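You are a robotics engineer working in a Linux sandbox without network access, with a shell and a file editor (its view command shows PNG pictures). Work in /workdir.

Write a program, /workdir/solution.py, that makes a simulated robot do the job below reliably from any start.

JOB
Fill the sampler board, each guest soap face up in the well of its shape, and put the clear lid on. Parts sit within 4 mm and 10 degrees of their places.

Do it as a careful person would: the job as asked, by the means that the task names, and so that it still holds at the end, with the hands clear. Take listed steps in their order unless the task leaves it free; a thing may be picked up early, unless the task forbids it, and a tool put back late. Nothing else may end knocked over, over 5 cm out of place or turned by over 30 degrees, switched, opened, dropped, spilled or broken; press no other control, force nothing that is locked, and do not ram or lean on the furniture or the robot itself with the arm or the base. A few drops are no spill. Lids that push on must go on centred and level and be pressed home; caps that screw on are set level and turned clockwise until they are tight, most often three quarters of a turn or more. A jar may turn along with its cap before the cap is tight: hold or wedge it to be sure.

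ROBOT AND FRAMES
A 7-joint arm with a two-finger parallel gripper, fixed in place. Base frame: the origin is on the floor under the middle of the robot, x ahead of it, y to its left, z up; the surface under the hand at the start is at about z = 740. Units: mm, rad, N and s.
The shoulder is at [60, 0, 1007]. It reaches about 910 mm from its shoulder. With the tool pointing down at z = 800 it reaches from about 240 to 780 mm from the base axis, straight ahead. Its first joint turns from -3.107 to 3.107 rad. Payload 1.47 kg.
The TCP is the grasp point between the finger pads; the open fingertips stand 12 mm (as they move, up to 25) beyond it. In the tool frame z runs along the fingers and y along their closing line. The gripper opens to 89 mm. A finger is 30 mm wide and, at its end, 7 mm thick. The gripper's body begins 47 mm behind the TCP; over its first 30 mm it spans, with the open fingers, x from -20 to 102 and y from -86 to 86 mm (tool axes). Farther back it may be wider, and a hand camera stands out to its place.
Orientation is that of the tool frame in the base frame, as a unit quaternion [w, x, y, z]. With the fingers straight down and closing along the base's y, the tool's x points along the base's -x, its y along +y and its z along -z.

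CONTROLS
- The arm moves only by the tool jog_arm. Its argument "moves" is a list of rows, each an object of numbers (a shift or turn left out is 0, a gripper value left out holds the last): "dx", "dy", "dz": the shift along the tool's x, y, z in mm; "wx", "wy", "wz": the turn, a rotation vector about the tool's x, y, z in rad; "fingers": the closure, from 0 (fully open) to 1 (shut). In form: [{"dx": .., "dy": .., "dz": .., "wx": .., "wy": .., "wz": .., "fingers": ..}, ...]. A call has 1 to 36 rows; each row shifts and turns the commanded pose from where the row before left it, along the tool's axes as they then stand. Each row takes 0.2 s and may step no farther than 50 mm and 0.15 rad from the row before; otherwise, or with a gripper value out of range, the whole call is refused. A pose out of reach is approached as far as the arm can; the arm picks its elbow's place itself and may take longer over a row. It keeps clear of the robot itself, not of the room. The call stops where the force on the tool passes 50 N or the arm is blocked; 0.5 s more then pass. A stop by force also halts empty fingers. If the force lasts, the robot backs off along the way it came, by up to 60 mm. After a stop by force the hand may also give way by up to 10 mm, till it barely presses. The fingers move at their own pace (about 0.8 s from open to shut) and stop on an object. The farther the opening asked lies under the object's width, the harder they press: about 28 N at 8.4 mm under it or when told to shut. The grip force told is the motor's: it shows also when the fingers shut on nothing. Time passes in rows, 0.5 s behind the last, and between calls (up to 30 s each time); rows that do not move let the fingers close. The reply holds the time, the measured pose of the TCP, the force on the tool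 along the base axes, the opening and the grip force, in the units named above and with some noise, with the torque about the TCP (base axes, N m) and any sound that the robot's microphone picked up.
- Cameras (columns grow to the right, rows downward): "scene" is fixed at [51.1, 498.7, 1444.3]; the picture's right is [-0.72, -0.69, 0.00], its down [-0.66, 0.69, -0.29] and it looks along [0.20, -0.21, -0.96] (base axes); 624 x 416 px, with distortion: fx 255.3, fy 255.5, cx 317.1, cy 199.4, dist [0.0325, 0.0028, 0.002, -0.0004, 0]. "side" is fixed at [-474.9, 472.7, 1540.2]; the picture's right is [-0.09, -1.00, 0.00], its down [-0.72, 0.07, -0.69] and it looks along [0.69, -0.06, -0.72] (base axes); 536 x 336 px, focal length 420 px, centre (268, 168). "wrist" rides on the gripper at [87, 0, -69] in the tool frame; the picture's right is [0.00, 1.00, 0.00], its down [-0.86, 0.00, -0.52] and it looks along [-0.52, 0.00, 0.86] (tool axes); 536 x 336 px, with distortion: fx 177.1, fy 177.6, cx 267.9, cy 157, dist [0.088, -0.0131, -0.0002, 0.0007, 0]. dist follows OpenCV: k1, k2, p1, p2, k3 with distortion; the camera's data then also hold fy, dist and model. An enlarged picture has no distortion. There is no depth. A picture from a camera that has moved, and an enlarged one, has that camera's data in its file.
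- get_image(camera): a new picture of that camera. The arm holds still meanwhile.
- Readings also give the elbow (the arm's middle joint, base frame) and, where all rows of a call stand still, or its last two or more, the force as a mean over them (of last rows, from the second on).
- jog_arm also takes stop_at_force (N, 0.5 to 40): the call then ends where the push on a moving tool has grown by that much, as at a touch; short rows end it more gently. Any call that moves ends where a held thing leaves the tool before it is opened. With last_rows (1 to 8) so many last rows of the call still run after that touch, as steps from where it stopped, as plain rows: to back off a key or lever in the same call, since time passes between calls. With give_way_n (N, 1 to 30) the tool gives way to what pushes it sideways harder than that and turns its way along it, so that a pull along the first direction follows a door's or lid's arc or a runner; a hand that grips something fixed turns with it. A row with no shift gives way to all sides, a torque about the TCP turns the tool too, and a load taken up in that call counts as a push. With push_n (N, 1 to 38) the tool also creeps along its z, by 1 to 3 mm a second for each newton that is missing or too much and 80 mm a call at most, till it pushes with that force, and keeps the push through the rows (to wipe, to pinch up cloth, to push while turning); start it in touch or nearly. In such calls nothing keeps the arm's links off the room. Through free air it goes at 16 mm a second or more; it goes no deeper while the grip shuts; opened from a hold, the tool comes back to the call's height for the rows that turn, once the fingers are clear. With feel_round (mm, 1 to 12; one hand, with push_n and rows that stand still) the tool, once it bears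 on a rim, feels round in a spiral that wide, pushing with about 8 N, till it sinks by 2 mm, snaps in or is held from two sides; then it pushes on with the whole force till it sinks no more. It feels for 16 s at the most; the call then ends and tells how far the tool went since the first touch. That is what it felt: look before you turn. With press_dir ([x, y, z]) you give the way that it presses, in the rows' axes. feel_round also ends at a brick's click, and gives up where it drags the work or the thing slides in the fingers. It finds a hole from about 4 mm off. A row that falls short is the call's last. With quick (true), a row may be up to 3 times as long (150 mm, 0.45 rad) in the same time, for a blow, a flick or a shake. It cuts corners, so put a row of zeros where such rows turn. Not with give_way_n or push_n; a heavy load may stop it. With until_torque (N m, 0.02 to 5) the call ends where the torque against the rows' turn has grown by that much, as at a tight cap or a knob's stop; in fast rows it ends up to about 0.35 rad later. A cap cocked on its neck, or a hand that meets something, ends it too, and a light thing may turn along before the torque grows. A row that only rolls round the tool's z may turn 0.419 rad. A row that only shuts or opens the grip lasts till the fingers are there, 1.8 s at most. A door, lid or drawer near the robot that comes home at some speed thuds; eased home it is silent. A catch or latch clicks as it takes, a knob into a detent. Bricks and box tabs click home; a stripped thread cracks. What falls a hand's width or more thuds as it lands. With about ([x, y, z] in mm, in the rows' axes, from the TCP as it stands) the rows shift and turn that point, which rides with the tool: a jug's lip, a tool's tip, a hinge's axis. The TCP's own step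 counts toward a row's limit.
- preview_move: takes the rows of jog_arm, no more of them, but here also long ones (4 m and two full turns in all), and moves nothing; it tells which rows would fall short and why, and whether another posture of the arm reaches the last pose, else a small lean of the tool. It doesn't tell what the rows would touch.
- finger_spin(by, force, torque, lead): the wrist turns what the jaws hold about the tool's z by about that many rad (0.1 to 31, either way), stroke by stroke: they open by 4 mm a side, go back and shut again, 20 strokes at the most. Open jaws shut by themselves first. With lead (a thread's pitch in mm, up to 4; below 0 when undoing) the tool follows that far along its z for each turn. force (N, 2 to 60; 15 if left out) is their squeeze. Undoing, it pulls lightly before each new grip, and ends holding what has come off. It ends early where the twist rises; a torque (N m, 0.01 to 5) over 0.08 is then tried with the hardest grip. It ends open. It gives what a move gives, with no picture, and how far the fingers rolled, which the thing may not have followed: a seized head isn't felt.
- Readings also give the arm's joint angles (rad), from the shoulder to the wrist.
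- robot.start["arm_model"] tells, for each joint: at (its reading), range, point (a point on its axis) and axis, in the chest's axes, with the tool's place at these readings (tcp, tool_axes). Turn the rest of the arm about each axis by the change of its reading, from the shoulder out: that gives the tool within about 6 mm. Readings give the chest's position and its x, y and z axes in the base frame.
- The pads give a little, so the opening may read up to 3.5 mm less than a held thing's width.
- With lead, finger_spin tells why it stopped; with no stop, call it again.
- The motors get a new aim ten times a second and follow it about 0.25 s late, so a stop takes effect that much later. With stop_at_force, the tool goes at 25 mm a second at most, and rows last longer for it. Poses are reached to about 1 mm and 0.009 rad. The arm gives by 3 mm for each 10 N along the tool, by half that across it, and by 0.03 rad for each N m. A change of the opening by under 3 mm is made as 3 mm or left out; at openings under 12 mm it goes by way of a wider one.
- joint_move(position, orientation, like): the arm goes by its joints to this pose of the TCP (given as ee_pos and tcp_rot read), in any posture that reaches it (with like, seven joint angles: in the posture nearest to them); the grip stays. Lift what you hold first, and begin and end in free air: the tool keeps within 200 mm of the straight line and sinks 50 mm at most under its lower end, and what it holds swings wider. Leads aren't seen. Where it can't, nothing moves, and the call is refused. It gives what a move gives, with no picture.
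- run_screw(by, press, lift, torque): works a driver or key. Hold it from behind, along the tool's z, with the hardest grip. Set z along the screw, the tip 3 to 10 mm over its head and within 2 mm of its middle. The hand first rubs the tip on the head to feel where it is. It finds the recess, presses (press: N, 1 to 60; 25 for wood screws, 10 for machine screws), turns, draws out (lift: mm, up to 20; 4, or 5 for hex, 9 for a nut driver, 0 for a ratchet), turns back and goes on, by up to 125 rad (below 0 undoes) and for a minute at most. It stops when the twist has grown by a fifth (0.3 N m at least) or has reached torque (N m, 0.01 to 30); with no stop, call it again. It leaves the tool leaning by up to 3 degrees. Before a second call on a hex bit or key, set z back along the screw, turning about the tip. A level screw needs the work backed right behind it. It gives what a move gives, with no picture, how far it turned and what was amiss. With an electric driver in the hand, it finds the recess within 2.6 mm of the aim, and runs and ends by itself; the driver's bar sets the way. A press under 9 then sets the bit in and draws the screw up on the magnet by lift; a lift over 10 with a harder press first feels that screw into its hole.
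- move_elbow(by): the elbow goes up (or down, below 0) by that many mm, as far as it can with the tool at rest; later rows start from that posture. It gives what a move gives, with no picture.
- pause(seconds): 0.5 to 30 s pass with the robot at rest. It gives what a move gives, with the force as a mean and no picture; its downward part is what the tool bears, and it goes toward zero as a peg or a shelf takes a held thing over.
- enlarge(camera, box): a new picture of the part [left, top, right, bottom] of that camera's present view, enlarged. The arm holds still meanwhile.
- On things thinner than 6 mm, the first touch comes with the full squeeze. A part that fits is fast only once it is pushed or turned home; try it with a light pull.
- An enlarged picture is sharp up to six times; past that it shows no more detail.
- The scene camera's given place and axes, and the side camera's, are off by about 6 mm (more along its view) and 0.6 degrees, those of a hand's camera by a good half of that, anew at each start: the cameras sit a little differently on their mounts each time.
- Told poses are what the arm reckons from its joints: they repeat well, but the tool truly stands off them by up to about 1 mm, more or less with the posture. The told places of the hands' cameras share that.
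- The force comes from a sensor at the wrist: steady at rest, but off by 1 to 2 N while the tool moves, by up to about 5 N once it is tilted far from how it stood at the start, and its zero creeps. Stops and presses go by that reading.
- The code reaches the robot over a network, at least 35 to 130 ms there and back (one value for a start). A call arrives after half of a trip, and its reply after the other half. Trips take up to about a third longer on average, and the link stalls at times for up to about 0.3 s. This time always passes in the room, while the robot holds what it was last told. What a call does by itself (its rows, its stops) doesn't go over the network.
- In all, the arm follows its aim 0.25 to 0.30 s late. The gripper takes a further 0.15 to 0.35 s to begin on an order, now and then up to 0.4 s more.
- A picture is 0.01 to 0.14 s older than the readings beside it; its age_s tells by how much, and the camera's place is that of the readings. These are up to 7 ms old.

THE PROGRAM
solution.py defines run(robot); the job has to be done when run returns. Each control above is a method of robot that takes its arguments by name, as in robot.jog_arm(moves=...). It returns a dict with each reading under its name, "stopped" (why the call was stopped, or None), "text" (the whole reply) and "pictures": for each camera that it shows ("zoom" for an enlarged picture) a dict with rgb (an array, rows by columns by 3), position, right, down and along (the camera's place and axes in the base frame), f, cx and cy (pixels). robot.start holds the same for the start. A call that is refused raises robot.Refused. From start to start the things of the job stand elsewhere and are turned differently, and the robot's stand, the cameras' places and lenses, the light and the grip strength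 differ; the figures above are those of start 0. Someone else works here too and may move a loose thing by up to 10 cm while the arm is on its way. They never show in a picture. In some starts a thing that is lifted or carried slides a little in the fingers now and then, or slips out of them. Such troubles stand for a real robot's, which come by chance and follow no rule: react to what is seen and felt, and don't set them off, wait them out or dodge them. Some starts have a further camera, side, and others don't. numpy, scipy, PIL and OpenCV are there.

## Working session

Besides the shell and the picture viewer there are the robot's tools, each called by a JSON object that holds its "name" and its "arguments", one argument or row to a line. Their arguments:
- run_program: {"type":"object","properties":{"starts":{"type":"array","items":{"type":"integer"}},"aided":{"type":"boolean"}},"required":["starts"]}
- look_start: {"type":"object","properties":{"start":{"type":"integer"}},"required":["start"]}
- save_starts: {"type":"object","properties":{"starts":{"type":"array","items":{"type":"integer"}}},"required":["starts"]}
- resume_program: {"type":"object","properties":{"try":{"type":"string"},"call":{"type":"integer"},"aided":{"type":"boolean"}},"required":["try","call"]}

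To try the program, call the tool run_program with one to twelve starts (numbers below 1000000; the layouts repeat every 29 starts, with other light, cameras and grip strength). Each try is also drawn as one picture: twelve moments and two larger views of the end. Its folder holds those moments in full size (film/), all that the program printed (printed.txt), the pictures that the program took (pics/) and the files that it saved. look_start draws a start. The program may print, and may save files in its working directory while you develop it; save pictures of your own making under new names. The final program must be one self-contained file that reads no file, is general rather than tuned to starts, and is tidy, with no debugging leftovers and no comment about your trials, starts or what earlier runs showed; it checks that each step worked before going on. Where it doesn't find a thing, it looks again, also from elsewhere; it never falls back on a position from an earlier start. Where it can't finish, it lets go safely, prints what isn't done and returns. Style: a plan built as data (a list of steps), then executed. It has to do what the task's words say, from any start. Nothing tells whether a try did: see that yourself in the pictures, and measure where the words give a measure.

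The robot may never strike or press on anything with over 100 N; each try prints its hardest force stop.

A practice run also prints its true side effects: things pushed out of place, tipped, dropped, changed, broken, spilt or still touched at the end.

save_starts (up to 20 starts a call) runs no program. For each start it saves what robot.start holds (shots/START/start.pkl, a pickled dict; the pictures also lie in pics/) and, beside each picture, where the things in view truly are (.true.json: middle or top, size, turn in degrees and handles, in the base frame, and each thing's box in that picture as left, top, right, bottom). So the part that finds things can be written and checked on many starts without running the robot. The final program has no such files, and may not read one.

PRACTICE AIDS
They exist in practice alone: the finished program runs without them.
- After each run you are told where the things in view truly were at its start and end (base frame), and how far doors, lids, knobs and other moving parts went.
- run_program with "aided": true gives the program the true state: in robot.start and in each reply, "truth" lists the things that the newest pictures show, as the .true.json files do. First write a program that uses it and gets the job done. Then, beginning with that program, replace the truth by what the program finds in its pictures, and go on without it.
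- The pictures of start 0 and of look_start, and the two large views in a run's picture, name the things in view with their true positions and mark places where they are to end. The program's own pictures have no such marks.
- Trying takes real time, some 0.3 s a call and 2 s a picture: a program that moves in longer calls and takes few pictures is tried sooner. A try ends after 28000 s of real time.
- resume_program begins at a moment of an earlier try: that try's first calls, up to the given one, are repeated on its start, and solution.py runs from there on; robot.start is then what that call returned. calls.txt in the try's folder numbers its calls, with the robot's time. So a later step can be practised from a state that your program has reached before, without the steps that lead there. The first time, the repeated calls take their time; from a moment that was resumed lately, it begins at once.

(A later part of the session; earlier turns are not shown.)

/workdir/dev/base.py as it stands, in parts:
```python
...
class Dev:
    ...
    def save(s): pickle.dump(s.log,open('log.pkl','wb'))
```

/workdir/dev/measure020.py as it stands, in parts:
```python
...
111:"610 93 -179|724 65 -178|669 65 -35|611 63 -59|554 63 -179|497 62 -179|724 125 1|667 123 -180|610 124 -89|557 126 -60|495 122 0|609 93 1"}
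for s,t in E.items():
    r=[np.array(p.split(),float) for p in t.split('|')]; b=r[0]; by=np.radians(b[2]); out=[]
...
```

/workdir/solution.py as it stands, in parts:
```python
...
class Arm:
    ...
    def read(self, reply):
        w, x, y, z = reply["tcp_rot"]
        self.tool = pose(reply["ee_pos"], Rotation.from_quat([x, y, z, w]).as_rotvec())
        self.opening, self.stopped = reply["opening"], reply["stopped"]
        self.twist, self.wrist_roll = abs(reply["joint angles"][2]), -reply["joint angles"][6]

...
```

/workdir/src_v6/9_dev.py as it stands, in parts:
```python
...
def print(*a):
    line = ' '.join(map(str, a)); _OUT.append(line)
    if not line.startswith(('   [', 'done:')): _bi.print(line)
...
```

```bash
cd /workdir && python3 - <<'E'
s=open('dev/measure020.py').read()
a=s.index('E={'); b=s.index('for s,t in E')
E='''E={8120:"345 416 -45|285 517 -45|328 479 -45|367 437 15|407 397 135|446 357 -45|243 476 -45|285 436 -45|324 396 45|360 356 74|405 314 135|345 415 -45",
8121:"593 200 147|673 113 147|625 145 3|578 175 147|529 206 147|482 236 147|705 164 -32|657 194 148|609 225 -33|567 256 -93|515 287 148|592 200 147",
8122:"418 223 2|303 247 2|362 250 -69|418 253 -57|474 256 2|530 257 2|306 188 -88|363 191 2|420 193 -178|476 199 2|535 198 3|419 223 2",
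8123:"500 115 -91|532 227 -91|533 171 -91|530 114 -91|530 57 89|528 1 -91|472 229 -91|472 172 -91|471 115 -91|468 54 149|469 1 -91|501 114 -91",
8124:"434 -302 -52|388 -194 -53|422 -239 92|459 -283 8|493 -329 128|527 -373 -53|341 -231 38|377 -275 -52|412 -321 127|446 -371 -172|481 -411 -53|434 -302 -53",
8125:"324 425 -128|416 498 -128|384 453 -55|348 408 -68|312 362 52|279 317 -127|370 534 -128|335 489 -127|300 443 53|260 397 112|230 353 52|324 426 52",
8126:"531 74 167|636 19 166|580 33 22|525 45 -133|469 59 -13|415 71 167|650 78 167|594 90 166|539 104 77|480 120 46|427 129 -13|531 74 -13",
8127:"643 48 1|529 75 1|587 75 -142|643 78 -59|700 80 -179|756 80 2|531 15 1|587 18 2|644 17 -89|706 16 -118|758 20 -179|643 48 -179",
8128:"586 -33 -174|702 -50 -173|646 -59 -174|590 -63 -54|533 -69 -174|477 -75 -174|697 9 -174|640 1 -174|583 -2 -174|530 -5 -54|469 -15 -174|586 -33 6",
8129:"441 45 166|546 -10 167|490 1 167|435 16 -74|379 29 -13|325 43 167|559 48 166|504 60 166|449 74 -104|391 91 47|338 101 -14|441 45 167",
8130:"491 60 -99|538 168 -99|529 111 117|521 56 -99|513 -1 -98|504 -56 -98|478 177 -99|471 121 -98|462 64 81|458 7 -98|445 -48 81|491 60 81",
8140:"606 60 -179|721 32 -180|663 29 -180|607 30 -179|550 30 0|493 28 -179|721 91 -90|663 90 -179|607 90 91|545 91 61|492 89 1|607 60 -179"}
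'''
open('dev/measure028.py','w').write(s[:a]+E+s[b:])
E
python3 dev/measure028.py; cat runs/028_*/printed.txt | grep -v '^done' | sed 's/.*: the [a-z]* //' | sort | uniq -c
python3 - <<'E'
import glob
from PIL import Image, ImageDraw
ds=sorted(glob.glob('/workdir/runs/028_*')); M=Image.new('RGB',(536*3,336*4))
for i,d in enumerate(ds):
    im=Image.open(sorted(glob.glob(d+'/pics/*_zoom.png'))[-1]).convert('RGB').resize((536,336)); ImageDraw.Draw(im).text((4,4),d[-4:],fill=(255,255,0)); M.paste(im,(536*(i%3),336*(i//3)))
M.save('/workdir/v/end.png')
E
md5sum solution.py runs/028_start8120/solution.py
```

```text
8120 worst shift 1.2 mm (square), worst turn 1 deg (triangle); lid 1.0 mm 0 deg
8121 worst shift 1.3 mm (hexagon), worst turn 1 deg (clover); lid 1.0 mm 0 deg
8122 worst shift 2.3 mm (diamond), worst turn 1 deg (star); lid 1.0 mm 0 deg
8123 worst shift 1.5 mm (triangle), worst turn 0 deg (heart); lid 1.4 mm 0 deg
8124 worst shift 1.7 mm (square), worst turn 1 deg (heart); lid 0.0 mm 1 deg
8125 worst shift 2.2 mm (heart), worst turn 1 deg (star); lid 1.0 mm 0 deg
8126 worst shift 1.5 mm (square), worst turn 1 deg (heart); lid 0.0 mm 0 deg
8127 worst shift 1.8 mm (clover), worst turn 1 deg (star); lid 0.0 mm 0 deg
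8128 worst shift 1.3 mm (triangle), worst turn 1 deg (heart); lid 0.0 mm 0 deg
8129 worst shift 2.1 mm (heart), worst turn 1 deg (heart); lid 0.0 mm 1 deg
8130 worst shift 1.5 mm (diamond), worst turn 1 deg (oval); lid 0.0 mm 0 deg
8140 worst shift 1.8 mm (clover), worst turn 1 deg (heart); lid 1.0 mm 0 deg
      2 is not where it was
      4 slipped out of the fingers
a414f0dab50da29eef9b3293f86146a0  solution.py
a414f0dab50da29eef9b3293f86146a0  runs/028_start8120/solution.py
```

View /workdir/v/end.png

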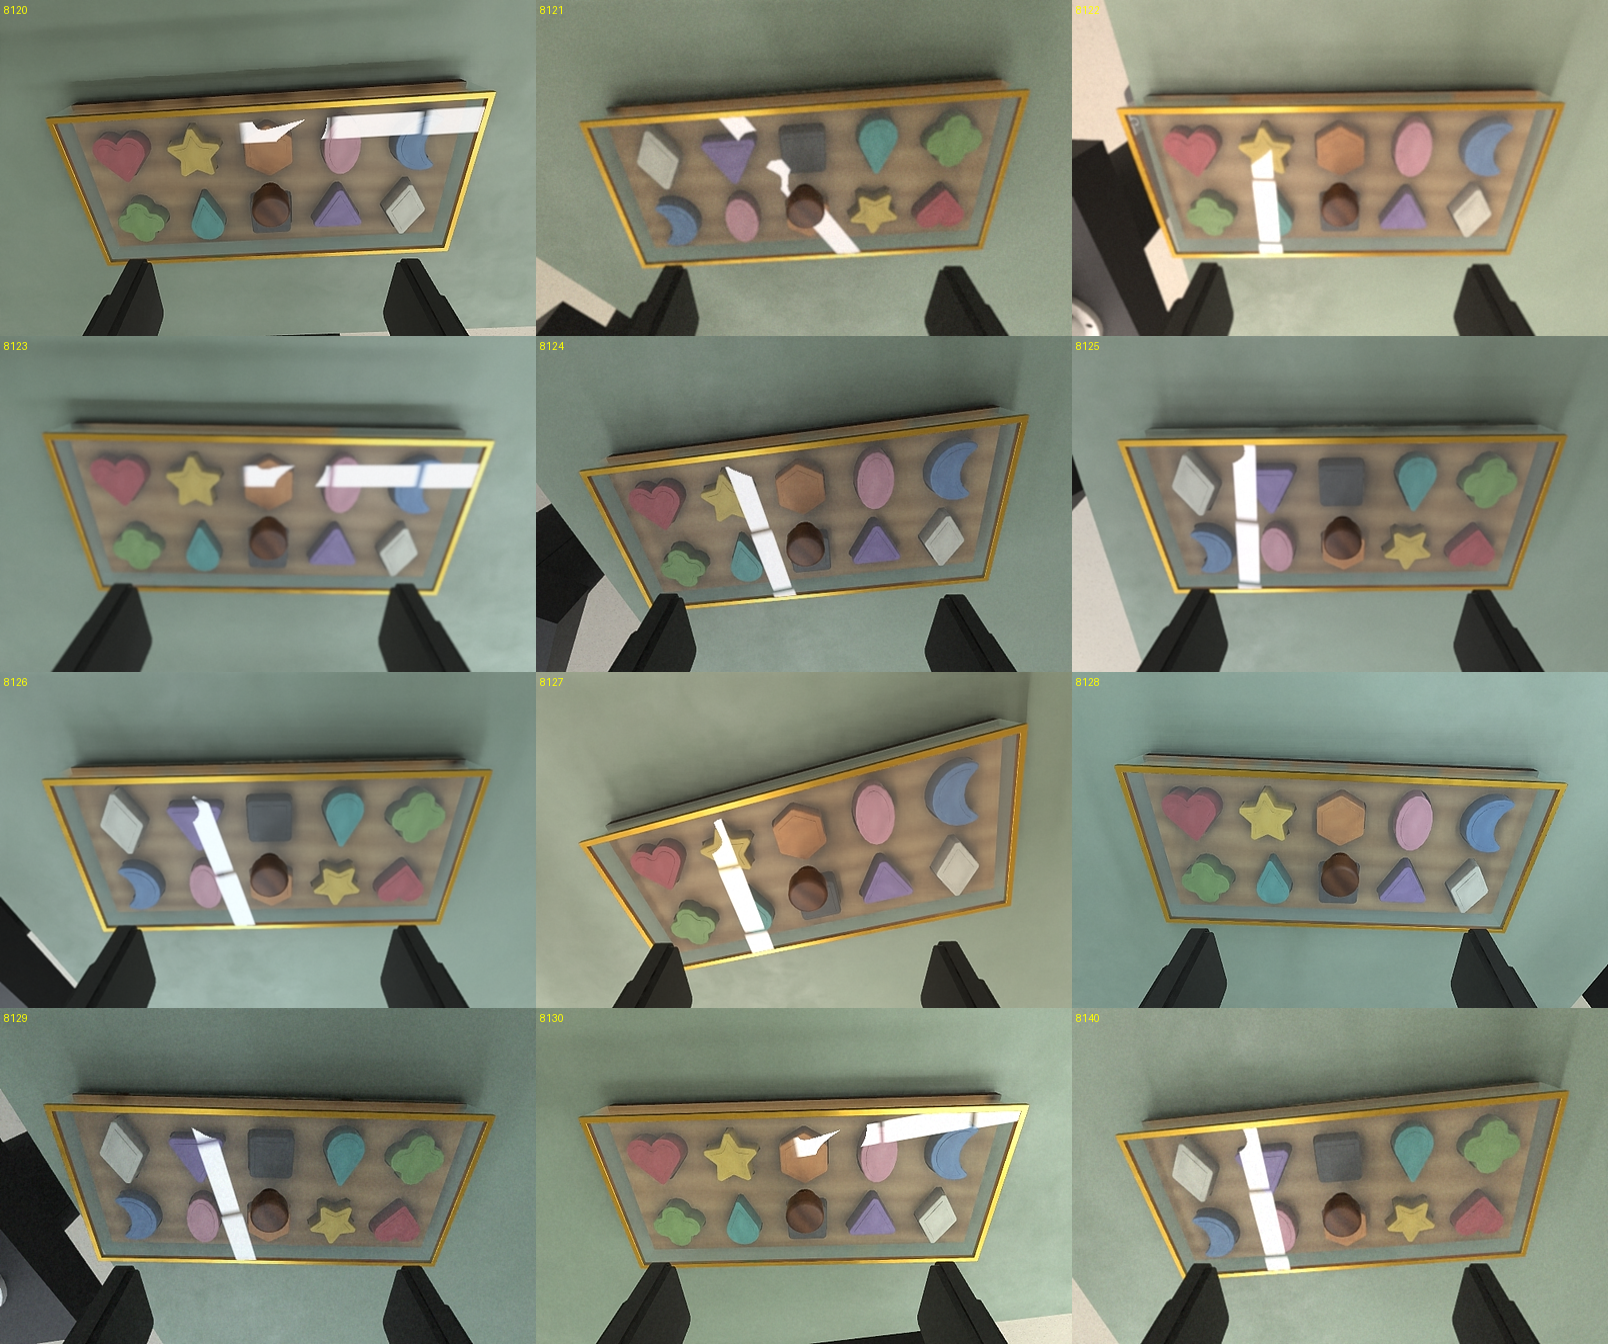

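```bash
cd /workdir && python3 - <<'E'
import glob
from PIL import Image, ImageDraw
ims=[]
for s in (8121,8129,8130):
    fs=sorted(glob.glob(f'/workdir/runs/028_start{s}/pics/*.png')); k=''.join('Z' if 'zoom' in f else 'W' for f in fs)
    i=k.rfind('WZWW'); f=fs[i-1]; print(f)
    im=Image.open(f).convert('RGB'); w,h=im.size; im=im.resize((1200,int(h*1200/w)),Image.LANCZOS); im=im.crop((0,int(im.height*.15),1200,int(im.height*.85))); ImageDraw.Draw(im).text((4,4),str(s),fill=(255,255,0)); ims.append(im)
M=Image.new('RGB',(1200,sum(i.height for i in ims))); y=0
for i in ims: M.paste(i,(0,y)); y+=i.height
M.save('/workdir/v/faces.png')
E
```

```text
/workdir/runs/028_start8121/pics/271_zoom.png
/workdir/runs/028_start8129/pics/254_zoom.png
/workdir/runs/028_start8130/pics/267_zoom.png
```

View /workdir/v/faces.png

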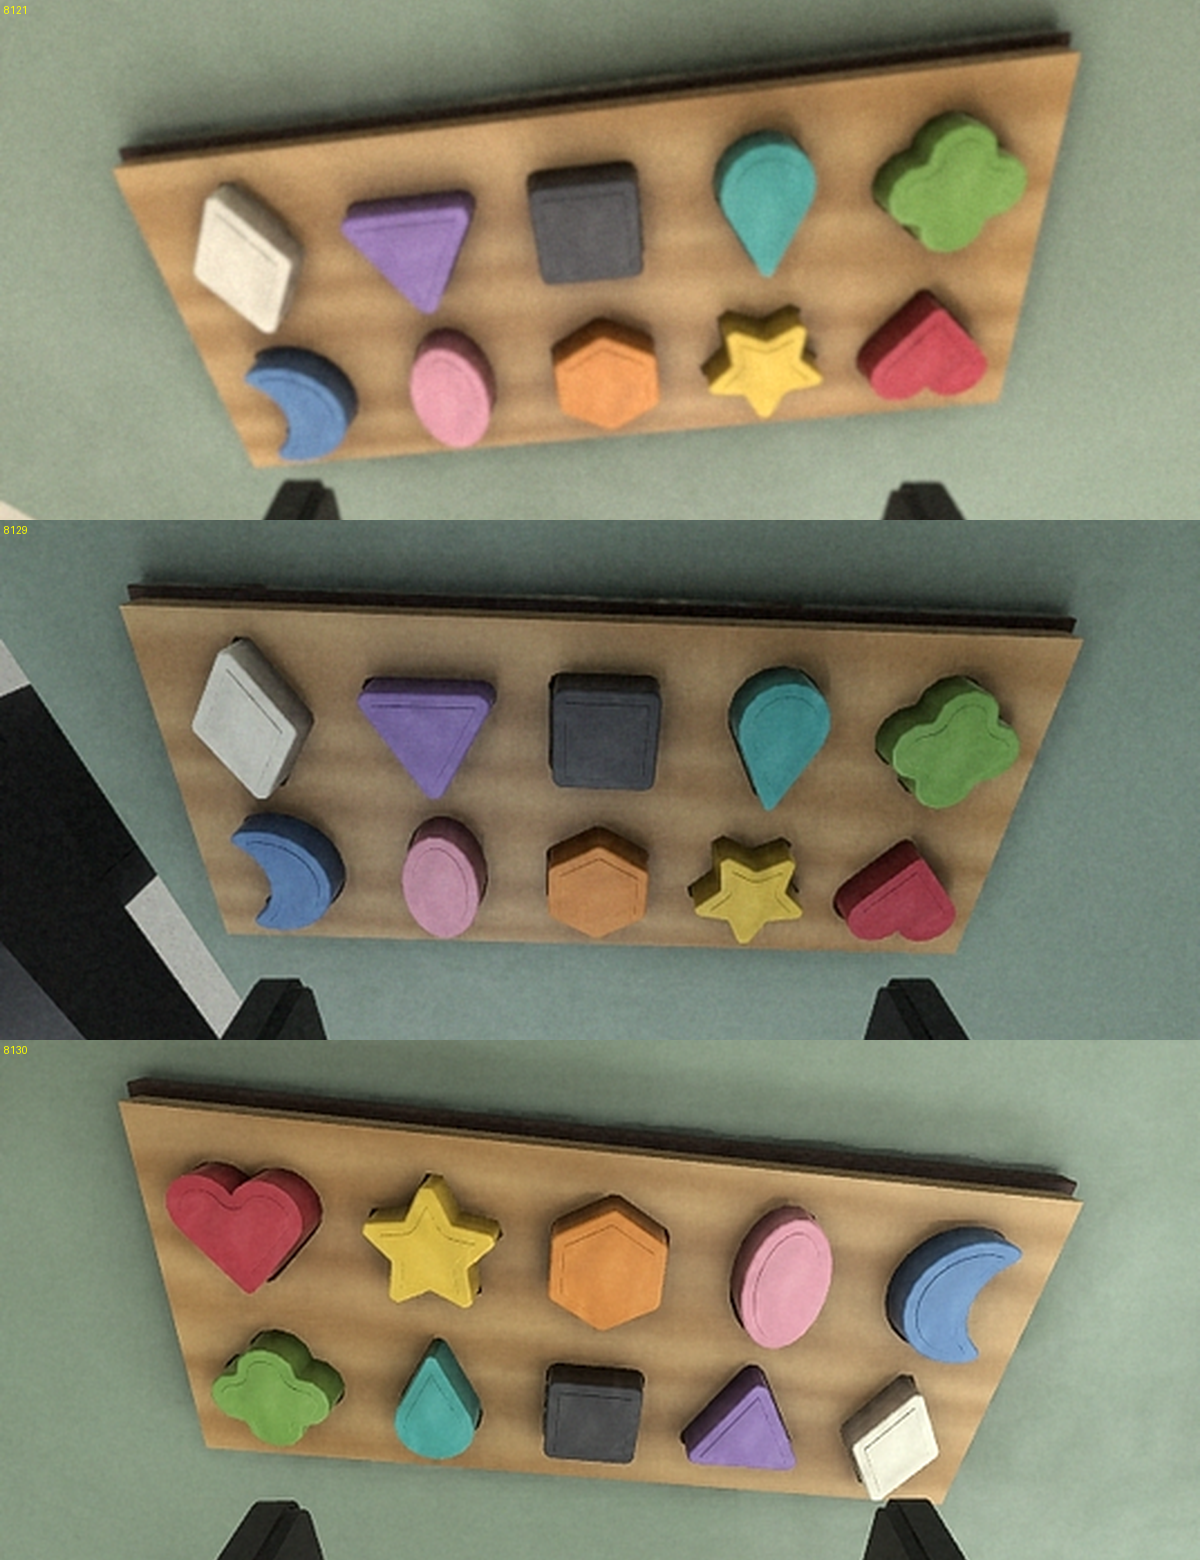

